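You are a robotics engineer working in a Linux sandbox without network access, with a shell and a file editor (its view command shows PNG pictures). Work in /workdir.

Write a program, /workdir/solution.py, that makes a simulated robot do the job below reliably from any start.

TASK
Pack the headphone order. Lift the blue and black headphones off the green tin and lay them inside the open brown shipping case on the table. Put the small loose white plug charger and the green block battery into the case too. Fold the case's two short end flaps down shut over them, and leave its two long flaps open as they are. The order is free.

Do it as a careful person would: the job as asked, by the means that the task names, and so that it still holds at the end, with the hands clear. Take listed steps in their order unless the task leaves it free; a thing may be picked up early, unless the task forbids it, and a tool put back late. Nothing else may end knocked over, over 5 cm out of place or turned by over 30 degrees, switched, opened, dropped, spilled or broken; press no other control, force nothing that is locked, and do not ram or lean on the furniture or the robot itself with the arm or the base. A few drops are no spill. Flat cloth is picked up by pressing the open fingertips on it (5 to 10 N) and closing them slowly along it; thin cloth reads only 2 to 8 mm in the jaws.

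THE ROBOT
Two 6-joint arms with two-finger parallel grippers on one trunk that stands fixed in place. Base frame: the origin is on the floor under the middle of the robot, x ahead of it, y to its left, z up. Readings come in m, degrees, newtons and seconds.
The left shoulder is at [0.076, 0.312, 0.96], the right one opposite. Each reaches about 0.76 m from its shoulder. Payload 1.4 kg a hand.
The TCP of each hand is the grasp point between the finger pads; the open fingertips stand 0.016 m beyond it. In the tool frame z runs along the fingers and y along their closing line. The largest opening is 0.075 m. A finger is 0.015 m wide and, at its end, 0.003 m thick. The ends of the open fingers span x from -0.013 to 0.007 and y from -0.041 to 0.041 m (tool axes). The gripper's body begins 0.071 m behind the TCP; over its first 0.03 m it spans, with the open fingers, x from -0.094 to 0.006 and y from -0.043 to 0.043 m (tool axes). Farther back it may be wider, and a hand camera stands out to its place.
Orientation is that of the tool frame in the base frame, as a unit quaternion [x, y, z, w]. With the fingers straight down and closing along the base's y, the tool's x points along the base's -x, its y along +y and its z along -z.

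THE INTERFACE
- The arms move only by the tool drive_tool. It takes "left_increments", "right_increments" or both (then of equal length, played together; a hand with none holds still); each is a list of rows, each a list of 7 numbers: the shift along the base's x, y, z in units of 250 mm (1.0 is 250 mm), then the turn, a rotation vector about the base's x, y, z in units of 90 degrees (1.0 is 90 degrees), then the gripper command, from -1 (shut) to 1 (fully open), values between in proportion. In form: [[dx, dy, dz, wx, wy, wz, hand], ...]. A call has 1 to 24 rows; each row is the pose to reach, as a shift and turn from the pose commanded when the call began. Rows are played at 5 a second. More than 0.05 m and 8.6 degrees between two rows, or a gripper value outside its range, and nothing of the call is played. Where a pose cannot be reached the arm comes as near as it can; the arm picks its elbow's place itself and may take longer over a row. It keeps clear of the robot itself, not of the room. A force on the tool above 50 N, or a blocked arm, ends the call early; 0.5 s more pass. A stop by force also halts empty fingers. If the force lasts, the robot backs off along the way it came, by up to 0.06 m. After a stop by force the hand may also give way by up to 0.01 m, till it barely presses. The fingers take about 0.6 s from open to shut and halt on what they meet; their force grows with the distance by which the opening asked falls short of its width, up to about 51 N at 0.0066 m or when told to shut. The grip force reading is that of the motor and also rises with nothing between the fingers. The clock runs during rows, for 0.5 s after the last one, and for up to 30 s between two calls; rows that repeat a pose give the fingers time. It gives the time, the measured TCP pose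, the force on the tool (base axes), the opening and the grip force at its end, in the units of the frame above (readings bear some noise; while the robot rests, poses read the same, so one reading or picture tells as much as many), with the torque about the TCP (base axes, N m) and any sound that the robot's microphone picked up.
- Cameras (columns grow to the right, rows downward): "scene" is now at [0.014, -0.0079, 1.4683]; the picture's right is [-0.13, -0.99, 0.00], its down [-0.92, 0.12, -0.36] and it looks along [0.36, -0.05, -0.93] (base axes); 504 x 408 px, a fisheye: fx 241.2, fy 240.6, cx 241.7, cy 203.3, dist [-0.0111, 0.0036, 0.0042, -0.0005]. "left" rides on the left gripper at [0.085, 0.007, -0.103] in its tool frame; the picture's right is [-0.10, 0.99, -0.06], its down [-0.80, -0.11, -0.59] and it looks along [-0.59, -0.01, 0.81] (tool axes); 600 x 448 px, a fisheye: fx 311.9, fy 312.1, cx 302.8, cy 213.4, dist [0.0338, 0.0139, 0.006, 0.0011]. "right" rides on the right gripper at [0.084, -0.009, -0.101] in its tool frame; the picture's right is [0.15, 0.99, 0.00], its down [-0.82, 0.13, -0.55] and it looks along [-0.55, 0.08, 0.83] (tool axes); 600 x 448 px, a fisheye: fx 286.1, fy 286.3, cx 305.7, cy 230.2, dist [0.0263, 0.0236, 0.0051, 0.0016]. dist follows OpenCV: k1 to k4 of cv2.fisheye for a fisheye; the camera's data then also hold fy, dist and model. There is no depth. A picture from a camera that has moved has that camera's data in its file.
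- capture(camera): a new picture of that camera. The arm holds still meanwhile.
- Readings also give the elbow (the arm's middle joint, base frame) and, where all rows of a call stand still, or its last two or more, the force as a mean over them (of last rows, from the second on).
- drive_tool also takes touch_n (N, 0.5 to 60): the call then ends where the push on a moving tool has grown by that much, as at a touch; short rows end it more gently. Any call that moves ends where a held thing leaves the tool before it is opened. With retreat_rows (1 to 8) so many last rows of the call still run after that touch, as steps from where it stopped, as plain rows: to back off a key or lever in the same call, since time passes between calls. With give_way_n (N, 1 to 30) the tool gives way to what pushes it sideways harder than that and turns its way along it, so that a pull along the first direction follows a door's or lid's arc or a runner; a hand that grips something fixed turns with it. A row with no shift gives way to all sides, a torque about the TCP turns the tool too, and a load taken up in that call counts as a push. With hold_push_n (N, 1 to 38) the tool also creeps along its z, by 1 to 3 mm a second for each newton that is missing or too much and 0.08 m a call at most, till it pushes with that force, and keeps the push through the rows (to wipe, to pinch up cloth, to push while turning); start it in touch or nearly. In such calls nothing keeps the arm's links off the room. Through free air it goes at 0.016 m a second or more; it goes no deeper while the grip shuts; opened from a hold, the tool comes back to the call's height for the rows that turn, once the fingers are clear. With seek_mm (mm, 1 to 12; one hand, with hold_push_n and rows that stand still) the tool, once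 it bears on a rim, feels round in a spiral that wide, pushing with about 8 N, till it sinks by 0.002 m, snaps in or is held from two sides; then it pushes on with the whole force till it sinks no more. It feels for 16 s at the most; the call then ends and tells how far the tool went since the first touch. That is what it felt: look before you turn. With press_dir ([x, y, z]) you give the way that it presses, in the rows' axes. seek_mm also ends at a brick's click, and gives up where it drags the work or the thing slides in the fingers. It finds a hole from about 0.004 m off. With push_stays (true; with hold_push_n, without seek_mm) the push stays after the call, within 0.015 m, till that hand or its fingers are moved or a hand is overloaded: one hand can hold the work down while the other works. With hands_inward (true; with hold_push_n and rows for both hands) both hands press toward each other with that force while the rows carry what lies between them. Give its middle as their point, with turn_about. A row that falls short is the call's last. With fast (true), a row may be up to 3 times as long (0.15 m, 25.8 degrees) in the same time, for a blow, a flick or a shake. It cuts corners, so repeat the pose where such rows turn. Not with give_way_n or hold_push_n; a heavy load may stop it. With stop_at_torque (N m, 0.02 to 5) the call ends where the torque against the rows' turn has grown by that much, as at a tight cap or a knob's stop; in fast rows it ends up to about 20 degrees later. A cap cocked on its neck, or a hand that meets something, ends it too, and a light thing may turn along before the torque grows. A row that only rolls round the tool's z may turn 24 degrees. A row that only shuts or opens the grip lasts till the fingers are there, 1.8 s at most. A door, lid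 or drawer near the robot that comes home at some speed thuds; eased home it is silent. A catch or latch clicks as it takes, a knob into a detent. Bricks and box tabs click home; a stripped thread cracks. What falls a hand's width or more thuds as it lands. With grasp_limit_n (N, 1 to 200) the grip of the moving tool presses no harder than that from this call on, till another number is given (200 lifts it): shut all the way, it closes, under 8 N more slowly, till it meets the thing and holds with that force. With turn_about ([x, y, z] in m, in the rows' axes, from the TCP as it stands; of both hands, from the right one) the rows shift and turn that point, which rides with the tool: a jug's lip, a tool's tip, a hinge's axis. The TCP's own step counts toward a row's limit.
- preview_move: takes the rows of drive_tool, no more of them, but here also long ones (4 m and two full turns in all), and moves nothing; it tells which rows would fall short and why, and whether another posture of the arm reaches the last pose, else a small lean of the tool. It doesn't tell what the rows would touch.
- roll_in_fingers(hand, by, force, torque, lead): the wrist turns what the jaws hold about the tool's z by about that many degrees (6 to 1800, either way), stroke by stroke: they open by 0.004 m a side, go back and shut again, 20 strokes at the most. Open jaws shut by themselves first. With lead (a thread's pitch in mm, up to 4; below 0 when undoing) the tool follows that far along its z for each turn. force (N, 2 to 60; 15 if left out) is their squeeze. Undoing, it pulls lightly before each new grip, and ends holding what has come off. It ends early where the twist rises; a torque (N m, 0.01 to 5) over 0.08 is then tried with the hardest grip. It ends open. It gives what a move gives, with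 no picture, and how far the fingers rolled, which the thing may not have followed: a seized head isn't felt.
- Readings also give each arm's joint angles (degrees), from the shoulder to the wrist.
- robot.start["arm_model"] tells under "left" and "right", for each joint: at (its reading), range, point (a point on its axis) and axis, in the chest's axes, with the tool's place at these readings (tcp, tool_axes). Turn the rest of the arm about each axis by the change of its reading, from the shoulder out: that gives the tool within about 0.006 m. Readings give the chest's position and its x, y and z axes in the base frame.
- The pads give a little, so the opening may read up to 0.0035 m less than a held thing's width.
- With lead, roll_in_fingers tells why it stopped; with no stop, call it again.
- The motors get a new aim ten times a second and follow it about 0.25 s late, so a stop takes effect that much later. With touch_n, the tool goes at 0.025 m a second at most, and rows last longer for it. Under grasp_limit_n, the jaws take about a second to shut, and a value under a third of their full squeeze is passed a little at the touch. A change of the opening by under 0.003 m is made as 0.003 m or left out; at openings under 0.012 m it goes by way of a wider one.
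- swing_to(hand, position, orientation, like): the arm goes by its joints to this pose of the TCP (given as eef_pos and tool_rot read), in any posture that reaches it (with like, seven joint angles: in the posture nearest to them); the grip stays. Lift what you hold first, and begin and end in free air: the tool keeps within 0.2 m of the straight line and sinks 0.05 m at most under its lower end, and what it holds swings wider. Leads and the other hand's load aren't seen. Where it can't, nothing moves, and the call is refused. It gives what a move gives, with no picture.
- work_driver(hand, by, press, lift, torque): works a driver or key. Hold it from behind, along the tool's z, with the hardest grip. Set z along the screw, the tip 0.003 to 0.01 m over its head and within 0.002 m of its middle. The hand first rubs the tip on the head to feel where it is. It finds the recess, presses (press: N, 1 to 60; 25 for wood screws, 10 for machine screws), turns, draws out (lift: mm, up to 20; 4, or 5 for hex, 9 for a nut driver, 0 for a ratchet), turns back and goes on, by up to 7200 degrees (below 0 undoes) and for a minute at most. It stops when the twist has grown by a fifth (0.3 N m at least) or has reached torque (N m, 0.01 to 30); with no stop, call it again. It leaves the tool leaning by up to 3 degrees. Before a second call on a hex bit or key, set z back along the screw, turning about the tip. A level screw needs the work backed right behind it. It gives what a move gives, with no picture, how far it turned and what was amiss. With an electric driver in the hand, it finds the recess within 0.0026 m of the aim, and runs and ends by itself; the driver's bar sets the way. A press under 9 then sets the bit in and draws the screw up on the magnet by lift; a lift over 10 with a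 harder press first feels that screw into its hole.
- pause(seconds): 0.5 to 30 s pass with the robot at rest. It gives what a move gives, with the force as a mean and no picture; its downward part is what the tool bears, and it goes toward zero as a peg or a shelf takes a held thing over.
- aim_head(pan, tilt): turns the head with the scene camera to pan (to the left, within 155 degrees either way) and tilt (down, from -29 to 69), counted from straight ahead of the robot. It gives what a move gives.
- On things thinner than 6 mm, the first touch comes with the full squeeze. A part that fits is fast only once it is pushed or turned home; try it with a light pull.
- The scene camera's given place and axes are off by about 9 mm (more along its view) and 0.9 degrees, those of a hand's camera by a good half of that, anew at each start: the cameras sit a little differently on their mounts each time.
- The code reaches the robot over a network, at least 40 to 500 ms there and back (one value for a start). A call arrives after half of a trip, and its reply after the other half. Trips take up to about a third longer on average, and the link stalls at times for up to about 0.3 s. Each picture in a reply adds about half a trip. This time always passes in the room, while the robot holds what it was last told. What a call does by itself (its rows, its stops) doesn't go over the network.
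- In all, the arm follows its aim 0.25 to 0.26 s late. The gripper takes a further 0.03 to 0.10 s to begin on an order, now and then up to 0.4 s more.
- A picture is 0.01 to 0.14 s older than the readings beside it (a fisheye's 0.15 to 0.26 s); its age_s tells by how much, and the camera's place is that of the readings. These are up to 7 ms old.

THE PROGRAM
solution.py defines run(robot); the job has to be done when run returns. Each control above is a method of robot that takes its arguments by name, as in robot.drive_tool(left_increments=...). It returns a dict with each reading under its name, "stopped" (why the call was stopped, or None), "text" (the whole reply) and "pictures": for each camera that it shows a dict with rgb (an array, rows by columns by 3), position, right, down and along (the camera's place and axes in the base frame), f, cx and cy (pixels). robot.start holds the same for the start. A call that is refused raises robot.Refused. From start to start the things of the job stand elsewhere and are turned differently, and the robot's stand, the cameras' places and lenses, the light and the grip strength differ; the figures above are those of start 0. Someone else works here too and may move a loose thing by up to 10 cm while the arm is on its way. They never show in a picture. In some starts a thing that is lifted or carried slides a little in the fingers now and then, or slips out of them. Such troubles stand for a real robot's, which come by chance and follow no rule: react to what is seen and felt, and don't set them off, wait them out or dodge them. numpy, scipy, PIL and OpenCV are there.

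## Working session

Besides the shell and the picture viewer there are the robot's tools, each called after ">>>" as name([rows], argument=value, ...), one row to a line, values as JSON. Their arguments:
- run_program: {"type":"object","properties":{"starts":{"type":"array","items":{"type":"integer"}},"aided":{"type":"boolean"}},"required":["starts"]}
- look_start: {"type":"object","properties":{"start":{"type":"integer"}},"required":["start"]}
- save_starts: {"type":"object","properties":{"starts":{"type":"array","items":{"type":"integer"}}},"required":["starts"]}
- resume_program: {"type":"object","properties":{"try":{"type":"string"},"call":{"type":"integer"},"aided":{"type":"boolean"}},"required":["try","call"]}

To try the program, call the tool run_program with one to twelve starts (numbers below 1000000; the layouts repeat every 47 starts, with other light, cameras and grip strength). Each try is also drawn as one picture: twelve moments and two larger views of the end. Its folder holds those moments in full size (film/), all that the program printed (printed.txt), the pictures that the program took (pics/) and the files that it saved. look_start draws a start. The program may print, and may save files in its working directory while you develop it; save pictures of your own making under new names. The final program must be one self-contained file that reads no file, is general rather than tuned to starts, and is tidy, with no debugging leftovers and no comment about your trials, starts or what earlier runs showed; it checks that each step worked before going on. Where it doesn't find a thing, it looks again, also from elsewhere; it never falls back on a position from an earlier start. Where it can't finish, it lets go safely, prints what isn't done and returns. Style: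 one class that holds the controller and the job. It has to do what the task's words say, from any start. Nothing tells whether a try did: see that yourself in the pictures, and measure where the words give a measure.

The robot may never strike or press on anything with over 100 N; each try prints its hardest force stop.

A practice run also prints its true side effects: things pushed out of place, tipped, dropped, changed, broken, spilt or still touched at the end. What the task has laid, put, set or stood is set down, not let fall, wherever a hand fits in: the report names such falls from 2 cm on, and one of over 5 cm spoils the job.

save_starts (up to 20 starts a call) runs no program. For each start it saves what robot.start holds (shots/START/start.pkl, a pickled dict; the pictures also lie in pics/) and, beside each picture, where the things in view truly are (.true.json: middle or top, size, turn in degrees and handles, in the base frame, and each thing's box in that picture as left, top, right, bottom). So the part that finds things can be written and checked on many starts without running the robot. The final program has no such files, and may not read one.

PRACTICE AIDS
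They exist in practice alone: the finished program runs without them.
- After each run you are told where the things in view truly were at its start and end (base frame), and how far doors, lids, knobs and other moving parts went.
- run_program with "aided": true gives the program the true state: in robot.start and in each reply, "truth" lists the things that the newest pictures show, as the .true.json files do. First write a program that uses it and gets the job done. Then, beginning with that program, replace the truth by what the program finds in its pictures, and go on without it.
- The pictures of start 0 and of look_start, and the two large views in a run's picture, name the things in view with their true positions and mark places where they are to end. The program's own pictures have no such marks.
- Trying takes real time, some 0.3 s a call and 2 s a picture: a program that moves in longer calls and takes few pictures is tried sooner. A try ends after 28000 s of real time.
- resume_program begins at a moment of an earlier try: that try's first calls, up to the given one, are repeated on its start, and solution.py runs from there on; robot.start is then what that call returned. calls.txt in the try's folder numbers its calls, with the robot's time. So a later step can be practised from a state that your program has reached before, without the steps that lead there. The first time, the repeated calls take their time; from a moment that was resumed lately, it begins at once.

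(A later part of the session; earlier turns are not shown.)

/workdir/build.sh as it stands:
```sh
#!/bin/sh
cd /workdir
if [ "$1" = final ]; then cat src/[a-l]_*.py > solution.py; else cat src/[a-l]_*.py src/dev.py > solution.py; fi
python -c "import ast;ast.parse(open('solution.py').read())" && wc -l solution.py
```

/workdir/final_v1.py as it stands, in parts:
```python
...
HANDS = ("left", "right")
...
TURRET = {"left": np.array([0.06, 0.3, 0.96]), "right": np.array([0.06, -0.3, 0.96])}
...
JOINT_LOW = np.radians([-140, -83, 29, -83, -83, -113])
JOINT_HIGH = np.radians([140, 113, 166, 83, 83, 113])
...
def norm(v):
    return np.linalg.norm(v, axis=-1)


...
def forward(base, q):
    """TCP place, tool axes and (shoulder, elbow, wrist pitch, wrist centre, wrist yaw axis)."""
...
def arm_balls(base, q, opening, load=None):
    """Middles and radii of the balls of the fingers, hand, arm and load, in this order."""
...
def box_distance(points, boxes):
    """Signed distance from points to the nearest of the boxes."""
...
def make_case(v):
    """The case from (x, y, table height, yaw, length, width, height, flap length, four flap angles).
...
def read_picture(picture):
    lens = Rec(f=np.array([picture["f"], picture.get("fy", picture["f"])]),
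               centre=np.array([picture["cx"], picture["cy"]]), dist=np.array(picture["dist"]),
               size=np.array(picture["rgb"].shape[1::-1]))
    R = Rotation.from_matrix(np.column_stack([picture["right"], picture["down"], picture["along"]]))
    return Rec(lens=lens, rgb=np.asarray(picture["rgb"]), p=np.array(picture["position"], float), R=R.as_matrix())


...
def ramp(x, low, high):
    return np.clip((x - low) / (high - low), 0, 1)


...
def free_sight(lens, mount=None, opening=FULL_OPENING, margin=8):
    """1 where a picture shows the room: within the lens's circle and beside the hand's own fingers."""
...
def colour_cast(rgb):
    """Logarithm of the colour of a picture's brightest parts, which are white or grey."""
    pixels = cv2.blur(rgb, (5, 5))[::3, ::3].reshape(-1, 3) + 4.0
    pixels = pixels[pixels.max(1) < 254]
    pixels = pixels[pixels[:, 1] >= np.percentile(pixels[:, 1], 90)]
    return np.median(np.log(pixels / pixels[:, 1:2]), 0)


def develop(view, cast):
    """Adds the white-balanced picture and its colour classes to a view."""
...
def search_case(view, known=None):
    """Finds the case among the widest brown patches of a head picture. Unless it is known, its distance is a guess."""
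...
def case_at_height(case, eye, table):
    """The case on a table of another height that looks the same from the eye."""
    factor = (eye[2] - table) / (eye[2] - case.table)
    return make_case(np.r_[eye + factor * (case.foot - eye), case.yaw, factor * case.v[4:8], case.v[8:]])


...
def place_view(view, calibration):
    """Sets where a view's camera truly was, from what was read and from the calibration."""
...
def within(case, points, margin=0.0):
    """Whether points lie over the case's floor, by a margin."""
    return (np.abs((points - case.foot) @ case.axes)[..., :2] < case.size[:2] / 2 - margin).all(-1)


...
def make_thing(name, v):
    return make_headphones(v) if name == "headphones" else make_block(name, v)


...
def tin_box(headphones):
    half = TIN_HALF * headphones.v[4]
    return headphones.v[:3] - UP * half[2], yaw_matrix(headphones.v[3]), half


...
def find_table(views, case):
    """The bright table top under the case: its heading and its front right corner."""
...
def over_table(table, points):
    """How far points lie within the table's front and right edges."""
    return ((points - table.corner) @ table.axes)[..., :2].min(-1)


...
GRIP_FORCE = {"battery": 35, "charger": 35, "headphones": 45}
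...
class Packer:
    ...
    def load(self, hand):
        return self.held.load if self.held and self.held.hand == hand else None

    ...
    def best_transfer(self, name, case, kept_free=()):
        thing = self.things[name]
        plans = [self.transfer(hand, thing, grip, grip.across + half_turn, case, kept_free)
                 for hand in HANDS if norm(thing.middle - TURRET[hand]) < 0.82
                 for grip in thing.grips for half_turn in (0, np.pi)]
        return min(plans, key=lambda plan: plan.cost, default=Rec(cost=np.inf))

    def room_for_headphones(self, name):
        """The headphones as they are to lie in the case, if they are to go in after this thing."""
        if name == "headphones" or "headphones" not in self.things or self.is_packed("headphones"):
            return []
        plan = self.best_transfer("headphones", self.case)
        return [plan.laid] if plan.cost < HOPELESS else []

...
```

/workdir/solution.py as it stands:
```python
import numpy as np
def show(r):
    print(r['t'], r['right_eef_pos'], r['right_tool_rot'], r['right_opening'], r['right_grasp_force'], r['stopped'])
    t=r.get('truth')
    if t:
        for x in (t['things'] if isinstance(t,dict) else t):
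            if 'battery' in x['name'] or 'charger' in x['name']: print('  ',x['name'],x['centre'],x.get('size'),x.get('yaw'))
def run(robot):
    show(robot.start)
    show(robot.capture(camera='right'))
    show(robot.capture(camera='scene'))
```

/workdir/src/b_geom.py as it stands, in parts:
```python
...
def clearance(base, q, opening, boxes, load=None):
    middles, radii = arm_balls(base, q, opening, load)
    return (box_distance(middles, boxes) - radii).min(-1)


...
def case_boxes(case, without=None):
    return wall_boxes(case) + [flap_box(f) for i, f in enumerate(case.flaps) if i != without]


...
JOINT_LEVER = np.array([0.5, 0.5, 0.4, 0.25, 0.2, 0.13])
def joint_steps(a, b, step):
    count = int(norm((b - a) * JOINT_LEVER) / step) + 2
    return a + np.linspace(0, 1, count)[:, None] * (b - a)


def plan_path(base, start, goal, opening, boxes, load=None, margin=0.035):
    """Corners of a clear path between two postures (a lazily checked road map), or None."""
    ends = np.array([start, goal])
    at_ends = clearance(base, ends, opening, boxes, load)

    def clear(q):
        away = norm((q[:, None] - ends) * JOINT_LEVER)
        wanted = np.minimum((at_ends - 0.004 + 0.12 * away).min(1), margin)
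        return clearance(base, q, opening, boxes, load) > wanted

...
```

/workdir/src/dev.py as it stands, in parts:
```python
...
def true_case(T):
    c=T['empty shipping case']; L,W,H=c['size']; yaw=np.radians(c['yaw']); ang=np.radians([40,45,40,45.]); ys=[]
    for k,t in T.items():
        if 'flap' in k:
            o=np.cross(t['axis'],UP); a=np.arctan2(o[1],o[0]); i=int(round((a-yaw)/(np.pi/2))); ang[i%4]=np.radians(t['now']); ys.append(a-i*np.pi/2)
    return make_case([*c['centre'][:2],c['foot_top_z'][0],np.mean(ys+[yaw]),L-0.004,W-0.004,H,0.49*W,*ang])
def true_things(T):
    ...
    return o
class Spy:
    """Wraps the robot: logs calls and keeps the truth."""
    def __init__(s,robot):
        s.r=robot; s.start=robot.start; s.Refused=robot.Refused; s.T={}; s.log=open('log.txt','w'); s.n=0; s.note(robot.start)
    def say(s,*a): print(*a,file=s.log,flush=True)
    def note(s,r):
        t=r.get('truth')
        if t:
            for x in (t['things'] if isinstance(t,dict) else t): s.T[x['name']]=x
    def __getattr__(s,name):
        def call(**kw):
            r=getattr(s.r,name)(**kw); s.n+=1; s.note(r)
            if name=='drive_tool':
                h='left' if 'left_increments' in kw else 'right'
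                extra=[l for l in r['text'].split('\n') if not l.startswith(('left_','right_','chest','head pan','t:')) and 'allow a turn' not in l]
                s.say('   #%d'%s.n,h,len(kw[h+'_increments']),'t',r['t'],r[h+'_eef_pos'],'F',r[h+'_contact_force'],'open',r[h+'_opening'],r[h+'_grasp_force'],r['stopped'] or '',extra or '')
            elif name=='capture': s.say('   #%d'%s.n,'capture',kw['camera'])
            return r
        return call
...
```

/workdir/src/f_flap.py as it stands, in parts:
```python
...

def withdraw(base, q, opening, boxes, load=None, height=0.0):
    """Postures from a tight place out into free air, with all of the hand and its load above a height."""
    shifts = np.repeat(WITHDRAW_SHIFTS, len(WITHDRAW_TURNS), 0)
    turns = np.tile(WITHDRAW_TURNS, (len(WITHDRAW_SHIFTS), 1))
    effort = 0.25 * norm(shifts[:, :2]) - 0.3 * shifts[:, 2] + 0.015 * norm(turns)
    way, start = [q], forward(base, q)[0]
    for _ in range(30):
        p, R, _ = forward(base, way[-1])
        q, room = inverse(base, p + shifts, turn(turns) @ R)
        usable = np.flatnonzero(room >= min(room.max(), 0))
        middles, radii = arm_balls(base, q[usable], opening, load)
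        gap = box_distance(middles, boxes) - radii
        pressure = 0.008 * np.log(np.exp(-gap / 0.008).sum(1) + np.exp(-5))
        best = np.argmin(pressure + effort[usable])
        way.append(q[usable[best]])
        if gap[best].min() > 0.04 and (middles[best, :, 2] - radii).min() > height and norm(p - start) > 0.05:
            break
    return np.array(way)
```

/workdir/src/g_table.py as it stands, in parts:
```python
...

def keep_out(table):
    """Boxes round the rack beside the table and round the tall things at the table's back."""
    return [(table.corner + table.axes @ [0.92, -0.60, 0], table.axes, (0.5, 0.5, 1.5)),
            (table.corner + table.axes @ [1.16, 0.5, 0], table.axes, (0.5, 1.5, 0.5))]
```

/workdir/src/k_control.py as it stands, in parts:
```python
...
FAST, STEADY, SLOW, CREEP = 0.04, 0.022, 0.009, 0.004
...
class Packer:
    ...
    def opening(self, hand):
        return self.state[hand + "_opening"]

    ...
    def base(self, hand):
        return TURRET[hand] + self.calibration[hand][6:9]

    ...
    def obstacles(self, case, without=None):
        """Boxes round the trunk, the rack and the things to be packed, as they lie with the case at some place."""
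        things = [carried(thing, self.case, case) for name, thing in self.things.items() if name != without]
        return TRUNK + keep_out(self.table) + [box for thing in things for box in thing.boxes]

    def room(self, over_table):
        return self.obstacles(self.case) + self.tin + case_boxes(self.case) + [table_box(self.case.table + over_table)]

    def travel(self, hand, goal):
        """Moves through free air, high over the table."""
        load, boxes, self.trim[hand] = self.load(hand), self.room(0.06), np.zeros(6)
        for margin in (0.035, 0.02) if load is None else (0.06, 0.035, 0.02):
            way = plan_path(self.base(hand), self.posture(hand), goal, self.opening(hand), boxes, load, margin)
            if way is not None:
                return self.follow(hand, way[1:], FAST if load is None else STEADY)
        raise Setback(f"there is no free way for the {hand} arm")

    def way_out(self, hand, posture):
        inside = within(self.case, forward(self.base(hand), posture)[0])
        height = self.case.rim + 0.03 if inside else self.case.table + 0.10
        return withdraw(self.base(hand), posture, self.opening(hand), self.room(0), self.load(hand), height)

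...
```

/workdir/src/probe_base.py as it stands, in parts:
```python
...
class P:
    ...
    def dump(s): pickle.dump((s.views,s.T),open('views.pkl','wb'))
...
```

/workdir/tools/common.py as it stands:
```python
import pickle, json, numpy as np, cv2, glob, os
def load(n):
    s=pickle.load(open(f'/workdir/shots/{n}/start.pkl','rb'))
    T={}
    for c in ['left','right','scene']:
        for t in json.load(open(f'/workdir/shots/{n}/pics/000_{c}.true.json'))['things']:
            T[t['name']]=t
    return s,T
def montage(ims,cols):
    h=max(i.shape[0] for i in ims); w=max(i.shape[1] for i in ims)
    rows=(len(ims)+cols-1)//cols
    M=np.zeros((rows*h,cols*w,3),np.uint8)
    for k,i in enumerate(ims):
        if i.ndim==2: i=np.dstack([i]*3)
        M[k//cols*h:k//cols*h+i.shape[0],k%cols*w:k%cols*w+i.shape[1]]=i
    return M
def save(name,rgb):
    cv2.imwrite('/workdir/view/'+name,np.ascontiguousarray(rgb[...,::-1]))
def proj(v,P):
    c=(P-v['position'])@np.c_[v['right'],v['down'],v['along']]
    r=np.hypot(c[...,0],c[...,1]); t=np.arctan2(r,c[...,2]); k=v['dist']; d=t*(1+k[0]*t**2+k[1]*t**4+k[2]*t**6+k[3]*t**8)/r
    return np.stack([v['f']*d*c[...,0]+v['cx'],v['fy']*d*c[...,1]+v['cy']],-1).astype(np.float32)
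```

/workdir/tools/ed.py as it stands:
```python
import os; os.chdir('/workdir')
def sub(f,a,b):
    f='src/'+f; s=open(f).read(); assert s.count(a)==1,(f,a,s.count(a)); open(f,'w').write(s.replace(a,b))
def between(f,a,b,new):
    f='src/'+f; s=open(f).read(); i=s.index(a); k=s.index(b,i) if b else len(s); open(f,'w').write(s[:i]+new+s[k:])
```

```bash
cd /workdir && cp final_v1.py solution.py && grep -l "left the tool" runs/*/log.txt | while read f; do echo "== $f"; grep -n -B4 -A6 "^   #.*left the tool" $f | grep -E "#[0-9]+|^[0-9]+-> (set_grip|take|set_down|tow)|^[0-9]+-! (take|set_down|tow|seize|approach)" | cut -c1-150; done | head -150
```

```text
== runs/008_start1/log.txt
226-   #93 right 1 t 211.3 [0.3689, -0.253, 0.8514] F [-0.3, -1.6, 1.5] open 0.0745 0.0  
227-> set_grip right 0.000 30
228-   #94 right 3 t 214.2 [0.3684, -0.2537, 0.849] F [-0.6, 0.5, 0.6] open 0.0365 27.3  
229:   #95 right 19 t 217.9 [0.3387, -0.2808, 0.9147] F [0.6, -0.9, 1.0] open 0.0 0.1 stopped in row 12 (right hand): the held thing left the tool; th
230-! take the right arm stopped short: stopped in row 12 (right hand): the held thing left the tool; the commanded pose is now the measured one
233-> set_grip right 0.000 30
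234-   #97 right 3 t 220.8 [0.3387, -0.2808, 0.9147] F [-0.4, 1.0, 0.3] open 0.0 0.0  
== runs/010_start40/log.txt
464-   #154 right 8 t 386.4 [0.5764, -0.0021, 0.9646] F [5.3, 1.0, 0.1] open 0.0483 25.9  
467-   #156 capture scene
468:   #157 right 15 t 393.0 [0.5726, -0.0037, 0.855] F [12.1, 3.4, -0.5] open 0.0234 0.1 stopped in row 15 (right hand): the held thing left the tool
469-! approach stopped in row 15 (right hand): the held thing left the tool; the commanded pose is now the measured one
470-! set_down stopped in row 15 (right hand): the held thing left the tool; the commanded pose is now the measured one
473-> set_grip right 0.000 30
474-   #159 right 3 t 396.2 [0.572, -0.0031, 0.8551] F [-4.1, -0.6, -0.5] open 0.0 42.0  
== runs/014_start25/log.txt
316-> set_grip right 0.000 30
317-   #128 right 3 t 326.2 [0.4773, -0.2826, 0.7327] F [0.0, -0.7, 0.7] open 0.031 27.1  
318:   #129 right 15 t 327.8 [0.4785, -0.2946, 0.7614] F [-1.7, 0.8, -0.5] open 0.0163 0.0 stopped in row 5 (right hand): the held thing left the tool
319-! take stopped in row 5 (right hand): the held thing left the tool; the commanded pose is now the measured one
322-> set_grip right 0.000 30
323-   #131 right 3 t 331.1 [0.4787, -0.2941, 0.7613] F [0.2, 0.6, 0.1] open 0.0 6.4  
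384-> set_grip right 0.000 30
385-   #152 right 3 t 374.0 [0.473, -0.2784, 0.7331] F [-2.4, 0.2, 1.5] open 0.031 26.4  
386:   #153 right 17 t 378.5 [0.4766, -0.3331, 0.8332] F [1.0, 0.1, -1.6] open 0.0163 0.1 stopped in row 17 (right hand): the held thing left the tool
387-! take stopped in row 17 (right hand): the held thing left the tool; the commanded pose is now the measured one
390-> set_grip right 0.000 30
391-   #155 right 3 t 381.6 [0.4765, -0.333, 0.8329] F [0.3, 0.2, -0.9] open 0.0 2.2  
== runs/014_start26/log.txt
253-   #105 right 1 t 250.8 [0.3998, -0.1555, 0.7613] F [-1.8, 0.5, 1.3] open 0.0587 0.1  
255-> set_grip right 0.000 30
256:   #106 right 3 t 253.4 [0.4003, -0.1554, 0.7607] F [-0.4, 0.4, -0.2] open 0.0166 30.5 stopped in row 1 (right hand): the held thing left the tool
258-! take stopped in row 1 (right hand): the held thing left the tool; the commanded pose is now the measured one
261-> set_grip right 0.000 30
262-   #108 right 3 t 256.3 [0.4003, -0.1554, 0.7607] F [-0.4, -0.6, 0.6] open 0.0166 31.0  
== runs/014_start27/log.txt
218-> set_grip right 0.000 30
219-   #86 right 3 t 222.3 [0.5323, -0.292, 0.7429] F [-2.1, -0.7, 0.1] open 0.032 26.5  
220:   #87 right 13 t 224.3 [0.5283, -0.3037, 0.7821] F [-0.6, 0.5, -2.1] open 0.017 0.1 stopped in row 7 (right hand): the held thing left the tool; 
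221-! take stopped in row 7 (right hand): the held thing left the tool; the commanded pose is now the measured one
224-> set_grip right 0.000 30
225-   #89 right 3 t 227.6 [0.5275, -0.3033, 0.7816] F [-2.5, 0.5, 0.0] open 0.0 8.9  
== runs/015_start25/log.txt
== runs/018_start26/log.txt
564-   #227 right 3 t 523.5 [0.5261, -0.266, 0.7449] F [-3.3, 1.3, 4.3] open 0.0749 0.2  
566-> set_grip right 0.000 35
567-   #228 right 3 t 525.9 [0.5287, -0.2661, 0.7449] F [-3.0, 1.4, 1.8] open 0.0374 32.3  
568:   #229 right 15 t 529.6 [0.5253, -0.273, 0.8221] F [-0.2, 0.0, -0.3] open 0.0 28.1 stopped in row 11 (right hand): the held thing left the tool; 
569-! take stopped in row 11 (right hand): the held thing left the tool; the commanded pose is now the measured one
572-> set_grip right 0.000 35
573-   #231 right 3 t 532.5 [0.5253, -0.273, 0.8221] F [0.6, -0.3, 0.3] open 0.0 28.1  
== runs/018_start32/log.txt
208-   #78 right 3 t 179.3 [0.5238, -0.2365, 0.7258] F [-3.2, -1.6, 4.9] open 0.0752 0.3  
210-> set_grip right 0.000 35
211-   #79 right 3 t 181.9 [0.5192, -0.236, 0.7244] F [-0.7, -0.4, 4.7] open 0.0352 34.3  
212:   #80 right 15 t 185.5 [0.5091, -0.2612, 0.7695] F [-0.5, 0.4, 0.1] open 0.0 39.5 stopped in row 9 (right hand): the held thing left the tool; th
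213-! take stopped in row 9 (right hand): the held thing left the tool; the commanded pose is now the measured one
216-> set_grip right 0.000 35
217-   #82 right 3 t 188.7 [0.5091, -0.2612, 0.7696] F [0.6, 0.0, -0.2] open 0.0 39.5  
== runs/023_start63/log.txt
476-! set_down the left arm fell short
479:   #176 left 15 t 404.4 [0.649, 0.2495, 0.9728] F [0.0, -0.5, 0.3] open 0.0008 0.0 stopped in row 14 (left hand): the held thing left the tool; th
481-> set_grip left 0.000 45
482-   #178 left 3 t 407.7 [0.649, 0.2496, 0.9728] F [0.5, -0.1, -0.3] open 0.0008 0.0  
485-   #179 left 19 t 412.4 [0.1041, 0.4538, 1.1854] F [3.4, -0.6, 3.0] open 0.0008 0.1  
== runs/023_start93/log.txt
451-> set_down [ 0.391  0.78   1.464  0.1   -0.041 -0.108] {name=charger v=[0.597 0.51  0.822 3.58  0.045 0.036 0.025]}
454-   #132 left 24 t 336.9 [0.6649, 0.3616, 1.171] F [-8.9, -1.2, -5.5] open 0.0439 34.2  
455:   #133 left 11 t 339.8 [0.6107, 0.5008, 1.0192] F [-10.5, -4.9, -5.3] open 0.0207 0.1 stopped in row 11 (left hand): the held thing left the tool
457-! approach stopped in row 11 (left hand): the held thing left the tool; the commanded pose is now the measured one
458-! set_down stopped in row 11 (left hand): the held thing left the tool; the commanded pose is now the measured one
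461-> set_grip left 0.000 35
== runs/025_start69/log.txt
475-> set_grip left 0.000 45
476-   #114 left 3 t 265.0 [0.5234, 0.418, 0.8266] F [5.2, 0.9, 1.3] open 0.0304 41.7  
479:   #115 left 10 t 268.8 [0.5243, 0.4217, 0.8899] F [0.8, -0.7, -0.8] open 0.0292 38.6 stopped in row 10 (left hand): the held thing left the tool;
480-! take stopped in row 10 (left hand): the held thing left the tool; the commanded pose is now the measured one
== runs/026_start140/log.txt
1319-> set_grip left 0.000 35
1320-   #122 left 3 t 285.0 [0.7529, 0.187, 0.8433] F [-15.1, 1.9, 3.4] open 0.0419 34.9  
1322:   #123 left 16 t 288.5 [0.7243, 0.1686, 0.8562] F [-0.1, 0.2, 0.5] open 0.0 45.2 stopped in row 9 (left hand): the held thing left the tool; the
1324-! take stopped in row 9 (left hand): the held thing left the tool; the commanded pose is now the measured one
1327-> set_grip left 0.000 35
1328-   #125 left 3 t 291.2 [0.7243, 0.1689, 0.8562] F [0.9, -0.3, -0.6] open 0.0 44.3  
== runs/026_start93/log.txt
1417-   #147 left 3 t 332.4 [0.7461, 0.1834, 0.8456] F [7.2, -2.2, 6.1] open 0.0748 0.0  
1419-> set_grip left 0.000 35
1420:   #148 left 3 t 334.7 [0.7557, 0.181, 0.8537] F [13.1, -2.9, -0.1] open 0.0177 0.0 stopped in row 3 (left hand): the held thing left the tool; t
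1422-! seize stopped in row 3 (left hand): the held thing left the tool; the commanded pose is now the measured one
1423-! take stopped in row 3 (left hand): the held thing left the tool; the commanded pose is now the measured one
1426-> set_grip left 0.000 35
```

View /workdir/runs/028_start205/film.png

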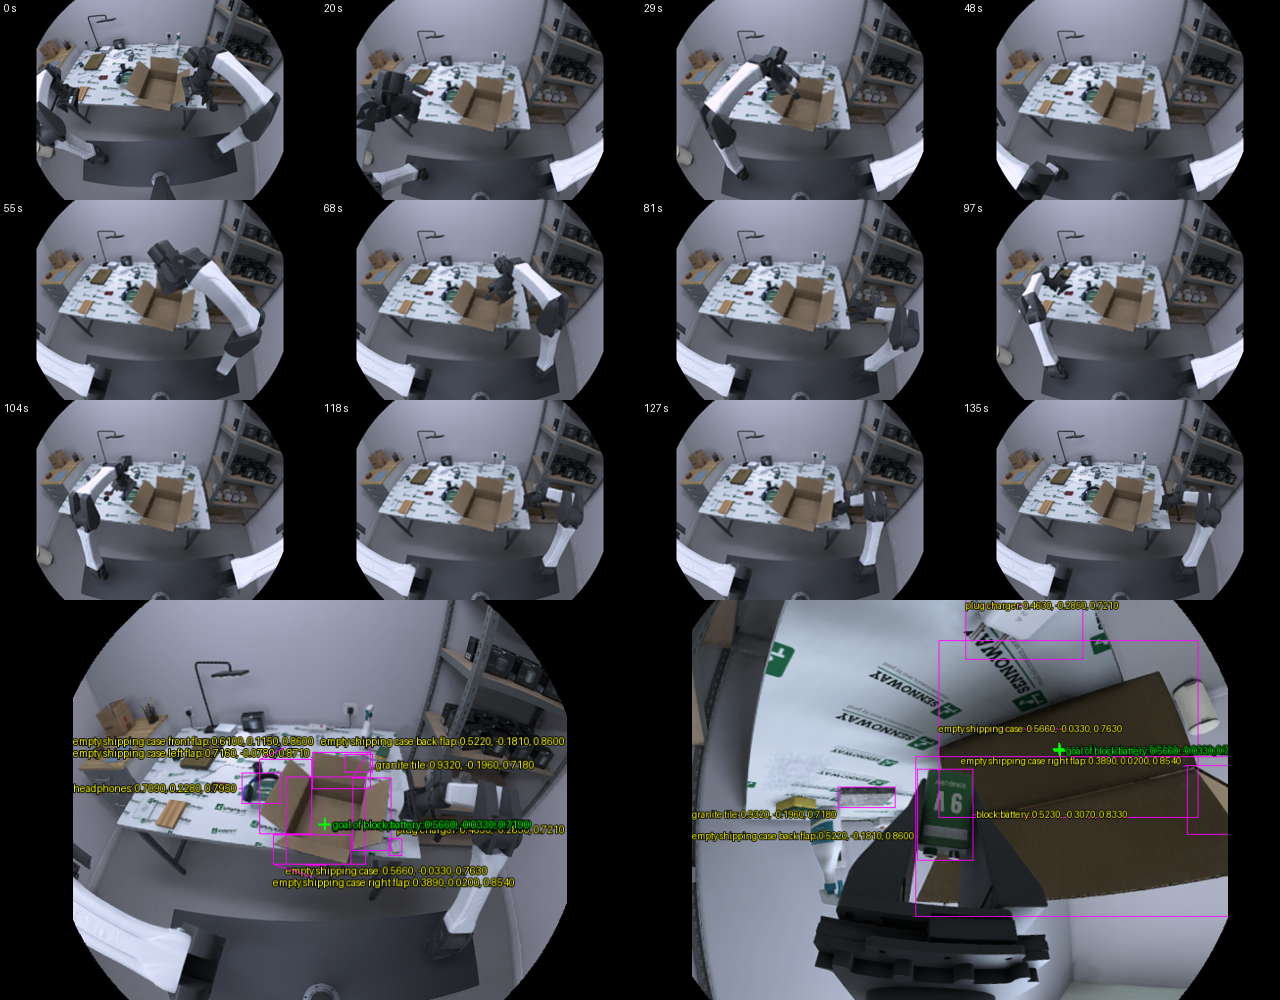

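```bash
cd /workdir && cat tools/lib.py | head -50; cat > tools/t_edge205.py <<'E'
import json,sys
sys.path.insert(0,'/workdir')
from final_v1 import *
from PIL import Image
d=json.load(open('runs/027_start205/pics/006_scene.json')); print(d.keys())
d['rgb']=np.array(Image.open('runs/027_start205/pics/006_scene.png').convert('RGB'))
v=read_picture(d); develop(v,colour_cast(v.rgb)); v.free=free_sight(v.lens)
c,q=search_case(v); c=case_at_height(c,v.p,0.712); print(c.v,q)
t=find_table([v],c); print(t.corner,np.degrees(t.yaw))
for p in ([0.523,-0.307,0.8],[0.6095,-0.3424,0.9]): print(((np.array(p)-t.corner)@t.axes))
E
python tools/t_edge205.py
```

```text
import sys,os,time; sys.path.insert(0,'/workdir/tools')
os.environ['OPENBLAS_NUM_THREADS']='1'
from common import *
for f in sorted(glob.glob('/workdir/src/[a-j]_*.py'))+['/workdir/src/probe_base.py']:
    exec(compile(open(f).read(),f,'exec'))
np.set_printoptions(precision=3,suppress=True,linewidth=200,legacy='1.25')
def getviews(run):
    V,T=pickle.load(open(f'/workdir/runs/{run}/views.pkl','rb')); out=[]
    for v in V:
        w=read_picture(v); w.camera=v['cam']; w.tag=v['tag']; w.st=v['st']
        if w.camera!='scene':
            w.tcp=np.array(w.st[w.camera+'_eef_pos']); w.tool=Rotation.from_quat(w.st[w.camera+'_tool_rot']).as_matrix()
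            w.opening=w.st[w.camera+'_opening']
        out.append(w)
    return out,T
def prep(V):
    for cam in set(v.camera for v in V):
        vs=[v for v in V if v.camera==cam]; cs=np.array([colour_cast(v.rgb) for v in vs]); w=cs[:,0]-cs[:,2]
        cast=np.median(cs[w<w.min()+0.12],0)
        for v in vs:
            develop(v,cast); v.slack=np.zeros(6); v.read=Rec(lens=v.lens,p=v.p,R=v.R)
            if cam=='scene': v.free=free_sight(v.lens)
            else:
                v.mount=Rec(lens=v.lens,p=v.tool.T@(v.p-v.tcp),R=v.tool.T@v.R); v.free=free_sight(v.lens,v.mount,v.opening,14); v.read=v.mount; v.q=inverse(TURRET[cam],v.tcp,v.tool)[0]
def draw(v,case=None,m=None,k=1):
    im=(v.rgb*(0.6+0.4*v.free[...,None])).astype(np.uint8)
    if k!=1: im=cv2.resize(im,None,fx=k,fy=k,interpolation=cv2.INTER_CUBIC)
    if case is not None:
        i,px,t,n,o,_=visible_edges(v,case)
        for p,oo in zip(px,o): cv2.circle(im,tuple(np.int32(np.round((p+.5)*k-.5))),1,(255,0,0) if oo else (0,0,255),-1)
    if m is not None:
        for p in m.pixels: cv2.circle(im,tuple(np.int32(np.round((p+.5)*k-.5))),1,(0,255,0),-1)
    return im
def calviews(n):
    V,T=getviews(f'006_start{n}'); prep(V); cv,cal,ps=pickle.load(open(f'/workdir/runs/006_start{n}/ba.pkl','rb'))
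    for v,(p,R,s) in zip(V,ps):
        v.p,v.R,v.slack=p,R,s
        if v.camera!='scene': v.free=free_sight(v.lens,shifted(v.read,cal[v.camera][9:]),v.opening,6)
    tc=true_case(T); fl=round((cv[3]-tc.yaw)/np.pi)%2; cv[8:]=np.roll(tc.v[8:],2*fl)
    return V,T,make_case(cv),cal
def crop(v,P,r,size=150,pts=None,img=None):
    c=project(v,np.array(P)); k=size/2/(r*v.lens.f[0]/norm(P-v.p))
    im=cv2.warpAffine(v.rgb if img is None else img,np.array([[k,0,size/2-k*c[0]],[0,k,size/2-k*c[1]]]),(size,size),flags=cv2.INTER_CUBIC)
    if pts is not None:
        for p in (project(v,pts)-c)*k+size/2: cv2.circle(im,tuple(np.int32(np.round(p))),1,(255,0,0),-1)
    return im
def sees(v,case,P): return sample(v.free,project(v,np.array([P])))[0]>0.9 and not hidden(v.p,np.array([P]),case_boxes(case))[0]
def true_things(T):
    o={}
    if 'headphones' in T:
dict_keys(['position', 'right', 'down', 'along', 'f', 'cx', 'cy', 'fy', 'dist', 'model', 'age_s'])
[ 0.56231869 -0.04419588  0.712      -0.28417779  0.28455029  0.22740643
  0.10322545  0.11355575  0.26531501  0.81487692  0.83849077  0.80713175] 0.9301470588235294
[ 0.40321413 -0.40604632  0.712     ] -5.300000000000001
[0.11012478 0.10968756 0.088     ]
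[0.19952489 0.08242896 0.188     ]
```

```bash
cd /workdir && cat > tools/t_carry.py <<'E'
import json,sys,pickle,glob
sys.path.insert(0,'/workdir')
from final_v1 import *
np.set_printoptions(precision=3,suppress=True,linewidth=200)
for d in sorted(glob.glob('runs/02[0-6]_start*')):
    try: V=pickle.load(open(d+'/views.pkl','rb')); J=pickle.load(open(d+'/joints.pkl','rb'))
    except Exception as e: continue
    v=Rec(**V[0]); develop(v,v.cast); v.free=v.free.astype(np.float32); case=make_case(V[7]['case'])
    t=find_table([v],case); out=[]
    for name in GRIP_FORCE:
        P=[forward(TURRET[j[1]],j[4])[0] for j in J if j[-1]==name]
        if not P: continue
        P=np.vstack(P); o=over_table(t,P); h=P[:,2]-case.table; outside=~within(case,P,-0.05)
        risky=outside&(o<0.03+0.4*h)
        out.append(f'{name[:4]} o0 {o[0]*100:3.0f} min {o.min()*100:3.0f} hmax {h.max()*100:3.0f} rows {len(P):3d} out {outside.sum():3d} risky {risky.sum():2d}')
    print(d[5:].ljust(13),' | '.join(out))
E
python tools/t_carry.py
```

```text
020_start35   batt o0  13 min   4 hmax  38 rows  78 out  38 risky 20 | char o0   5 min   5 hmax  30 rows  76 out  38 risky 28 | head o0  20 min  13 hmax  31 rows  72 out  30 risky  0
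020_start36   batt o0   4 min   3 hmax  37 rows  81 out  33 risky 30 | char o0  11 min   1 hmax  38 rows  98 out  51 risky 38 | head o0  22 min  17 hmax  41 rows  75 out  33 risky  2
020_start37   batt o0  10 min   5 hmax  35 rows  77 out  34 risky 16 | char o0   5 min -31 hmax  41 rows 218 out  99 risky 86 | head o0  21 min   9 hmax  35 rows  83 out  33 risky  1
020_start38   batt o0   8 min   7 hmax  30 rows  71 out  35 risky 16 | char o0  13 min   9 hmax  29 rows  77 out  35 risky 10 | head o0  23 min  19 hmax  35 rows  62 out  31 risky  0
020_start42   batt o0   5 min   3 hmax  36 rows  70 out  24 risky 18 | char o0   7 min  -5 hmax  33 rows  76 out  36 risky 27 | head o0  21 min  20 hmax  40 rows  71 out  30 risky  0
020_start43   batt o0   2 min   0 hmax  29 rows  74 out  35 risky 34 | char o0   1 min  -0 hmax  30 rows  74 out  37 risky 35 | head o0  16 min  10 hmax  36 rows  69 out  26 risky  0
022_start45   batt o0   3 min   1 hmax  36 rows  76 out  31 risky 31 | char o0   7 min   1 hmax  33 rows  78 out  37 risky 27 | head o0  20 min  12 hmax  31 rows  72 out  31 risky  0
022_start46   batt o0   8 min   3 hmax  41 rows  82 out  10 risky 10 | head o0  24 min  15 hmax  41 rows  90 out  48 risky  5
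022_start73   batt o0   3 min  -1 hmax  40 rows  87 out  28 risky 28 | char o0   7 min  -0 hmax  30 rows  73 out  33 risky 21 | head o0  17 min  15 hmax  37 rows  71 out  27 risky  0
022_start84   batt o0  11 min   4 hmax  37 rows  82 out  36 risky 18 | char o0   6 min   2 hmax  40 rows  82 out  41 risky 25 | head o0  22 min  12 hmax  42 rows  83 out  37 risky  7
022_start86   batt o0   2 min  -4 hmax  42 rows  86 out  37 risky 37 | char o0   6 min   3 hmax  37 rows  73 out  22 risky 12 | head o0  23 min  14 hmax  44 rows  77 out  35 risky  5
022_start93   batt o0   9 min   6 hmax  32 rows  91 out   6 risky  6 | head o0  25 min   5 hmax  42 rows  80 out  51 risky 29
023_start46   batt o0   8 min   3 hmax  40 rows  79 out  11 risky 11 | char o0   6 min   2 hmax  44 rows  93 out  38 risky 29 | head o0  24 min  13 hmax  38 rows  80 out  44 risky  4
023_start60   batt o0   3 min   3 hmax  38 rows  76 out  38 risky 36 | char o0   4 min  -5 hmax  31 rows  85 out  43 risky 33 | head o0  20 min   4 hmax  36 rows  78 out  36 risky  6
023_start61   batt o0   5 min   1 hmax  37 rows  79 out  38 risky 31 | char o0   1 min  -9 hmax  33 rows  90 out  48 risky 48 | head o0  22 min  16 hmax  36 rows  76 out  37 risky  0
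023_start62   batt o0   7 min  -3 hmax  27 rows  71 out  35 risky 26 | char o0   5 min  -7 hmax  31 rows  76 out  40 risky 33 | head o0  17 min  17 hmax  33 rows  64 out  31 risky  0
023_start63   batt o0   2 min  -2 hmax  33 rows  74 out  32 risky 32 | char o0   7 min  -5 hmax  32 rows  81 out  37 risky 33 | head o0  23 min -29 hmax  42 rows 217 out 144 risky 45
023_start93   batt o0   9 min   2 hmax  32 rows  87 out  20 risky 16 | char o0   7 min   1 hmax  41 rows  60 out  38 risky 27 | head o0  25 min  14 hmax  37 rows  77 out  42 risky  3
024_start63   batt o0   2 min  -1 hmax  33 rows  68 out  31 risky 31 | char o0   7 min  -5 hmax  32 rows  88 out  40 risky 37 | head o0  24 min   9 hmax  35 rows  73 out  37 risky  7
024_start64   batt o0  10 min   6 hmax  35 rows  77 out  37 risky 17 | char o0   2 min   2 hmax  30 rows  74 out  39 risky 36 | head o0  19 min   4 hmax  38 rows  72 out  30 risky  2
024_start65   batt o0  12 min   1 hmax  29 rows  79 out  41 risky 22 | char o0   8 min   3 hmax  32 rows  76 out  38 risky 21 | head o0  21 min  12 hmax  32 rows  70 out  37 risky  0
024_start66   batt o0   4 min  -2 hmax  32 rows  81 out  41 risky 36 | char o0   6 min  -1 hmax  36 rows  88 out  48 risky 33 | head o0  19 min  10 hmax  37 rows  76 out  34 risky  0
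024_start67   batt o0   5 min   2 hmax  31 rows  68 out  32 risky 26 | char o0   3 min   1 hmax  37 rows  80 out  37 risky 32 | head o0  19 min  19 hmax  35 rows  67 out  34 risky  0
024_start68   batt o0   3 min  -2 hmax  30 rows  80 out  40 risky 36 | char o0   5 min  -1 hmax  31 rows  74 out  37 risky 30 | head o0  21 min   5 hmax  35 rows  70 out  33 risky  4
025_start69   batt o0   5 min   1 hmax  43 rows  86 out  42 risky 37 | char o0   6 min  -2 hmax  31 rows  74 out  34 risky 26 | head o0  20 min -22 hmax  47 rows 115 out  75 risky 49
025_start70   batt o0   7 min   6 hmax  39 rows  73 out  33 risky 21 | char o0  14 min  10 hmax  32 rows  76 out  36 risky 10 | head o0  18 min  12 hmax  33 rows  70 out  28 risky  0
025_start71   batt o0   9 min  -0 hmax  28 rows  71 out  36 risky 24 | char o0   3 min  -0 hmax  30 rows  73 out  34 risky 34 | head o0  19 min  15 hmax  31 rows  61 out  29 risky  0
025_start72   batt o0   6 min  -2 hmax  28 rows  72 out  34 risky 26 | char o0   5 min   0 hmax  28 rows  65 out  32 risky 25 | head o0  15 min  15 hmax  32 rows  63 out  26 risky  0
025_start74   batt o0   5 min  -0 hmax  29 rows  69 out  34 risky 26 | char o0   2 min  -1 hmax  33 rows  75 out  36 risky 34 | head o0  19 min   8 hmax  36 rows  66 out  29 risky  0
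025_start75   batt o0   2 min   1 hmax  35 rows  76 out  34 risky 34 | char o0   1 min  -4 hmax  34 rows  71 out  32 risky 32 | head o0  21 min  21 hmax  38 rows  77 out  36 risky  0
026_start140  batt o0   9 min   4 hmax  40 rows  79 out   9 risky  9 | char o0   8 min   3 hmax  39 rows 102 out  58 risky 17 | head o0  23 min  15 hmax  34 rows  75 out  37 risky  0
026_start76   batt o0   2 min   0 hmax  28 rows  67 out  32 risky 32 | char o0   6 min  -3 hmax  34 rows  78 out  37 risky 28 | head o0  17 min  17 hmax  33 rows  65 out  25 risky  0
026_start77   batt o0   2 min   2 hmax  42 rows  78 out  31 risky 31 | char o0  11 min   9 hmax  36 rows  94 out  51 risky 12 | head o0  20 min   6 hmax  43 rows  80 out  45 risky 10
026_start78   batt o0   3 min   1 hmax  30 rows  69 out  31 risky 31 | char o0   7 min  -1 hmax  31 rows  80 out  39 risky 27 | head o0  20 min   6 hmax  30 rows  61 out  23 risky  0
026_start91   batt o0   3 min  -2 hmax  33 rows  77 out  40 risky 40 | char o0   6 min  -2 hmax  32 rows  95 out  55 risky 36 | head o0  21 min  12 hmax  39 rows  72 out  28 risky  0
026_start93   batt o0   9 min   3 hmax  36 rows 102 out  12 risky 12 | char o0   7 min   6 hmax  38 rows  97 out  49 risky 13 | head o0  26 min  14 hmax  36 rows  80 out  41 risky  0
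```

```bash
cd /workdir && cat > tools/mk_carry.py <<'E'
import os; os.environ['OPENBLAS_NUM_THREADS']='1'
import sys,pickle,glob
sys.path.insert(0,'/workdir')
from final_v1 import *
src=open('src/dev.py').read(); exec(src[:src.index('class Spy')])
out=[]
for d in sorted(glob.glob('runs/019_start*')+glob.glob('runs/02[0-6]_start*')):
    try: V=pickle.load(open(d+'/views.pkl','rb'))
    except Exception as e: continue
    vs=[]
    for w in V[:7]:
        v=Rec(**w); develop(v,v.cast); v.free=v.free.astype(np.float32); v.slack=np.zeros(6); place_view(v,V[7]['cal']); vs.append(v)
    case=make_case(V[7]['case']); t=find_table(vs,case)
    s=Packer.__new__(Packer); s.calibration={h:np.zeros(15) for h in HANDS}; s.case=case; s.table=t; s.held=None
    T=V[8]['T']; things=true_things(T); dz=case.table-true_case(T).table
    s.things={n:make_thing(n,x.v+np.eye(len(x.v))[2]*dz) for n,x in things.items()}
    if len(s.things)<3: continue
    s.tin=[tin_box(s.things['headphones'])]
    for name in GRIP_FORCE:
        plan=s.best_transfer(name,case,s.room_for_headphones(name))
        print(d,name,round(plan.cost,1),round(100*over_table(t,s.things[name].middle)),flush=True)
        del s.things[name]
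        if plan.cost<6:
            out.append((d[5:],pickle.loads(pickle.dumps(vars(s))),plan)); s.things[name]=plan.laid
pickle.dump(out,open('carry.pkl','wb'))
E
time python tools/mk_carry.py | awk '{printf "%s %s %s; ", substr($2,1,4),$3,$4} END {print ""}'
```

```text
batt 0.6 11; char 0.9 3; head 2.7 22; batt 0.1 4; char 0.6 10; head 0.6 26; batt 0.6 10; char 5.0 5; head 2.9 26; batt 0.0 6; char 0.4 11; head 1.4 24; batt 0.1 5; char 1.5 5; head 3.5 25; batt 0.0 2; char 0.5 1; head 0.9 20; batt 0.1 4; char 3.9 4; head 5.6 24; batt 4.6 8; char 22.0 5; head 0.5 27; batt 1.8 4; char 1.9 7; head 2.9 24; batt 0.9 10; char 3.5 5; head 2.2 25; batt 11.7 3; char 12.3 5; head 14.1 26; batt 5.5 9; char 23.4 6; head 0.7 27; batt 4.8 8; char 21.8 5; head 0.6 27; batt 0.1 3; char 1.9 4; head 6.6 25; batt 0.2 5; char 0.2 3; head 0.3 24; batt 0.6 8; char 0.7 7; head 2.5 21; batt 0.1 3; char 0.3 4; head 3.9 28; batt 5.1 9; char 22.2 6; head 0.6 27; batt 0.1 3; char 0.3 4; head 4.4 28; batt 0.2 10; char 1.3 3; head 4.5 24; batt 0.7 12; char 0.6 7; head 11.9 21; batt 0.2 4; char 0.3 7; head 0.3 24; batt 0.2 6; char 1.9 3; head 0.8 24; batt 0.3 5; char 2.7 6; head 11.9 25; batt 0.5 5; char 1.0 4; head 3.0 22; batt 0.3 7; char 3.1 7; head 4.3 22; batt 2.6 9; char 0.7 3; head 1.0 24; batt 0.2 5; char 0.4 4; head 0.4 20; batt 0.1 6; char 1.0 2; head 0.3 23; batt 0.3 3; char 3.6 3; head 0.8 23; batt 5.3 9; char 22.8 6; head 0.4 27; batt 0.0 2; char 1.4 6; head 0.9 22; batt 11.3 3; char 17.3 12; head 1.6 24; batt 0.1 2; char 0.8 6; head 9.3 24; batt 0.0 1; char 4.2 7; head 0.8 23; batt 4.7 9; char 23.0 6; head 0.6 27; 
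real	3m46.163s
user	3m44.854s
sys	0m0.525s
```

```bash
cd /workdir && python - <<'E'
exec(open('/workdir/tools/ed.py').read())
sub('g_table.py','''def keep_out(table):''','''def brink(table, points):
    """By how much points lie too near the table's edges for a thing that falls from there to stay on it."""
    return np.maximum(np.minimum(0.02 + 0.55 * (points - table.corner)[..., 2], 0.14) - over_table(table, points), 0)


def keep_out(table):''')
sub('f_flap.py','''def withdraw(base, q, opening, boxes, load=None, height=0.0):
    """Postures from a tight place out into free air, with all of the hand and its load above a height."""''','''def withdraw(base, q, opening, boxes, load, hazard, height):
    """Postures from a tight place out into free air, with all of the hand and its load above a height."""''')
sub('f_flap.py','''        best = np.argmin(pressure + effort[usable])''','''        best = np.argmin(pressure + (effort + 0.5 * (load is not None) * hazard(p + shifts))[usable])''')
sub('b_geom.py','''def plan_path(base, start, goal, opening, boxes, load=None, margin=0.035):
    """Corners of a clear path between two postures (a lazily checked road map), or None."""''','''def plan_path(base, start, goal, opening, boxes, load, margin):
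    """Corners of a clear path between two postures (a lazily checked road map), or None."""''')
sub('k_control.py','''        return withdraw(self.base(hand), posture, self.opening(hand), self.room(0), self.load(hand), height)''','''        load = self.load(hand)
        return withdraw(self.base(hand), posture, self.opening(hand), self.room(0), load, self.hazard, height)''')
sub('k_control.py','''    def travel(self, hand, goal):''','''    def hazard(self, points):
        return brink(self.table, points) * ~within(self.case, points)

    def travel(self, hand, goal):''')
E
cat > tools/t_carry2.py <<'E'
import os; os.environ['OPENBLAS_NUM_THREADS']='1'
import sys,pickle,glob,time
exec(open(sys.argv[1]).read())
tot={n:[] for n in GRIP_FORCE}
for run_,state,plan in pickle.load(open('carry.pkl','rb')):
    s=Packer.__new__(Packer); vars(s).update(state); s.held=plan; h=plan.hand; s.trim={}
    s.opening=lambda hand: plan.grip.width; Q=[plan.take]; P=[]
    s.posture=lambda hand: Q[-1]
    def follow(hand,way,speed):
        for b in way:
            q=joint_steps(Q[-1],b,0.002); Q.extend(q[1:]); P.extend([norm((q[1]-q[0])*JOINT_LEVER)/speed]*(len(q)-1))
    s.follow=follow
    t0=time.process_time()
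    follow(h,s.way_out(h,plan.take)[1:],SLOW); n=len(Q); goal=s.way_out(h,plan.lay)[-1]
    try: s.travel(h,goal)
    except Setback as e: print(run_,e); continue
    t=time.process_time()-t0
    Q=np.array(Q); p=forward(TURRET[h],Q[1:])[0]; o=over_table(s.table,p); z=p[:,2]-s.case.table
    risk=(ramp(o,0.03+0.5*z,0)*~within(s.case,p,-0.05)*P).sum()
    gap=clearance(TURRET[h],Q[n-1:],plan.grip.width,s.room(0.06),plan.load).min()
    g0=clearance(TURRET[h],Q[:n],plan.grip.width,case_boxes(s.case)+s.obstacles(s.case),plan.load)
    tot[plan.thing.name].append((risk,sum(P),100*o.min(),100*gap,100*(g0.min()-min(g0[0],0.03)),t))
    if len(sys.argv)>2: print(run_,plan.thing.name,np.round(tot[plan.thing.name][-1],1))
np.set_printoptions(precision=1,suppress=True)
print('risk rows omin gap lift-gap-loss time')
for n,x in tot.items(): print(n,len(x),'mean',np.mean(x,0),'min',np.min(x,0),'max',np.max(x,0))
E
./build.sh final; cp solution.py /tmp/new.py; cp final_v1.py solution.py; (python tools/t_carry2.py final_v1.py > /tmp/a.txt &  python tools/t_carry2.py /tmp/new.py > /tmp/b.txt; wait); cat /tmp/a.txt /tmp/b.txt
```

```text
2024 solution.py
risk rows omin gap lift-gap-loss time
battery 34 mean [28.8 74.3  1.   4.7 -0.1  0.1] min [10.7 58.3 -3.2  4.1 -0.9  0.1] max [ 56.3 115.7   6.3   5.2   3.2   0.2]
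charger 28 mean [27.6 64.9 -1.1  4.4 -0.1  0.1] min [11.6 45.8 -8.1  4.  -1.2  0.1] max [47.2 85.9  4.4  5.1  5.3  0.5]
headphones 31 mean [ 0.7 54.2 14.1  5.1  2.   0.1] min [ 0.  43.5  7.5  4.1 -0.3  0.1] max [ 5.2 67.3 18.1  5.9  6.9  0.2]
risk rows omin gap lift-gap-loss time
battery 34 mean [25.6 85.9  1.1  4.2 -0.1  0.2] min [ 8.5 54.8 -9.2  3.1 -1.2  0.1] max [ 58.6 128.    6.3   4.8   2.9   0.4]
charger 28 mean [28.5 84.8  0.1  4.  -0.5  0.2] min [ 5.2 44.  -9.4  3.2 -3.8  0.1] max [ 77.7 137.9   5.3   5.2   3.2   0.9]
headphones 31 mean [ 0.7 54.2 14.1  5.1  2.   0.1] min [ 0.  43.5  7.5  4.1 -0.3  0.1] max [ 5.2 67.3 18.1  5.9  6.9  0.2]
```

```bash
cd /workdir && python - <<'E'
exec(open('/workdir/tools/ed.py').read())
sub('f_flap.py','''def withdraw(base, q, opening, boxes, load, hazard, height):''','''def withdraw(base, q, opening, boxes, load, height):''')
sub('f_flap.py','''        best = np.argmin(pressure + (effort + 0.5 * (load is not None) * hazard(p + shifts))[usable])''','''        best = np.argmin(pressure + effort[usable])''')
sub('k_control.py','''        load = self.load(hand)
        return withdraw(self.base(hand), posture, self.opening(hand), self.room(0), load, self.hazard, height)''','''        return withdraw(self.base(hand), posture, self.opening(hand), self.room(0), self.load(hand), height)''')
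E
./build.sh final; cp solution.py /tmp/new.py; cp final_v1.py solution.py
cat > tools/t_carry3.py <<'E'
import os; os.environ['OPENBLAS_NUM_THREADS']='1'
import sys,pickle,glob,time
exec(open('/tmp/new.py').read())
W=float(sys.argv[1]); G=float(sys.argv[2])
def improve_path(way, toll, count=9):
    along = np.r_[0, np.cumsum(norm(np.diff(way, axis=0) * JOINT_LEVER))]
    way = np.column_stack([np.interp(along[-1] * np.linspace(0, 1, count) ** 1.5, along, joint) for joint in way.T])
    rng, parts = np.random.default_rng(0), np.linspace(0.125, 0.875, 4)[:, None, None, None]
    for spread in np.geomspace(0.03, 0.008, 10):
        for k in range(count - 2, 0, -1):
            noise = rng.normal(0, spread, (80, 6)) * np.linspace(0, 1, 80)[:, None] / JOINT_LEVER
            corners = np.clip(way[k] + noise, JOINT_LOW, JOINT_HIGH)
            legs = way[[k - 1, k + 1], None] - corners
            way[k] = corners[(toll(corners + parts * legs) * norm(legs * JOINT_LEVER) ** 1.1).sum((0, 1)).argmin()]
    return way
tot={n:[] for n in GRIP_FORCE}
for run_,state,plan in pickle.load(open('carry.pkl','rb')):
    if plan.thing.name=='headphones': continue
    s=Packer.__new__(Packer); vars(s).update(state); s.held=plan; h=plan.hand; s.trim={}
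    s.opening=lambda hand: plan.grip.width; Q=[plan.take]; P=[]
    s.posture=lambda hand: Q[-1]
    def follow(hand,way,speed):
        for b in way:
            q=joint_steps(Q[-1],b,0.002); Q.extend(q[1:]); P.extend([norm((q[1]-q[0])*JOINT_LEVER)/0.015]*(len(q)-1))
    s.follow=follow
    t0=time.process_time()
    follow(h,s.way_out(h,plan.take)[1:],SLOW); n=len(Q); goal=s.way_out(h,plan.lay)[-1]
    s.travel(h,goal)
    boxes=s.room(0)
    def toll(q):
        m,r=arm_balls(TURRET[h],q,plan.grip.width,plan.load)
        gap=box_distance(m,boxes)-r
        return 1+np.exp((G-gap.min(-1))/0.012)+W*s.hazard(m[...,0,:])
    res=[]
    for k in range(2):
        if k:
            way=improve_path(np.array(Q),toll); Q=[plan.take]; P=[]; follow(h,way[1:],0)
        A=np.array(Q); p=forward(TURRET[h],A[1:])[0]; o=over_table(s.table,p); z=p[:,2]-s.case.table
        risk=(ramp(o,0.01+0.5*z,0)*~within(s.case,p,-0.05)*P).sum()
        g=clearance(TURRET[h],A[1:],plan.grip.width,case_boxes(s.case)+s.obstacles(s.case),plan.load)
        res+=[risk,sum(P),100*o.min(),100*g[z>0.1].min(),100*(g.min()-min(g[0],0.03))]
    tot[plan.thing.name].append(res+[time.process_time()-t0])
np.set_printoptions(precision=1,suppress=True,linewidth=200)
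print('risk rows omin gap lift-gap-loss time')
for n,x in tot.items():
    if x: print(n,len(x),'\n mean',np.mean(x,0),'\n min ',np.min(x,0),'\n max ',np.max(x,0))
E
(python tools/t_carry3.py 40 0.045 > /tmp/a.txt &  python tools/t_carry3.py 100 0.055 > /tmp/b.txt; wait); cat /tmp/a.txt /tmp/b.txt
```

```text
2023 solution.py
risk rows omin gap lift-gap-loss time
battery 34 
 mean [25.8 79.1  1.   5.4 -0.1  6.8 63.1  3.4  4.1 -0.1  0.5] 
 min  [ 6.6 55.4 -3.2  4.1 -0.8  0.  38.2 -1.5  3.2 -0.8  0.5] 
 max  [ 50.2 127.    6.3   6.4   2.9  18.6 104.7   6.5   5.8   2.6   0.5]
charger 28 
 mean [25.5 69.6 -1.1  5.3 -0.2  8.4 56.1  1.9  4.1 -0.   0.5] 
 min  [ 4.1 51.9 -8.1  4.2 -1.1  0.  37.1 -3.7  3.2 -0.9  0.5] 
 max  [47.4 94.8  4.4  6.2  2.  21.5 81.9  6.7  5.2  2.   0.9]
risk rows omin gap lift-gap-loss time
battery 34 
 mean [25.8 79.1  1.   5.4 -0.1  6.5 65.4  3.5  4.1 -0.1  0.5] 
 min  [ 6.6 55.4 -3.2  4.1 -0.8  0.  40.4 -1.4  3.3 -0.9  0.5] 
 max  [ 50.2 127.    6.3   6.4   2.9  19.8 107.4   6.2   6.1   2.5   0.5]
charger 28 
 mean [25.5 69.6 -1.1  5.3 -0.2  7.9 58.9  2.   4.1 -0.   0.5] 
 min  [ 4.1 51.9 -8.1  4.2 -1.1  0.  39.  -4.   3.1 -0.9  0.5] 
 max  [47.4 94.8  4.4  6.2  2.  20.8 84.3  6.7  5.   2.   1. ]
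```

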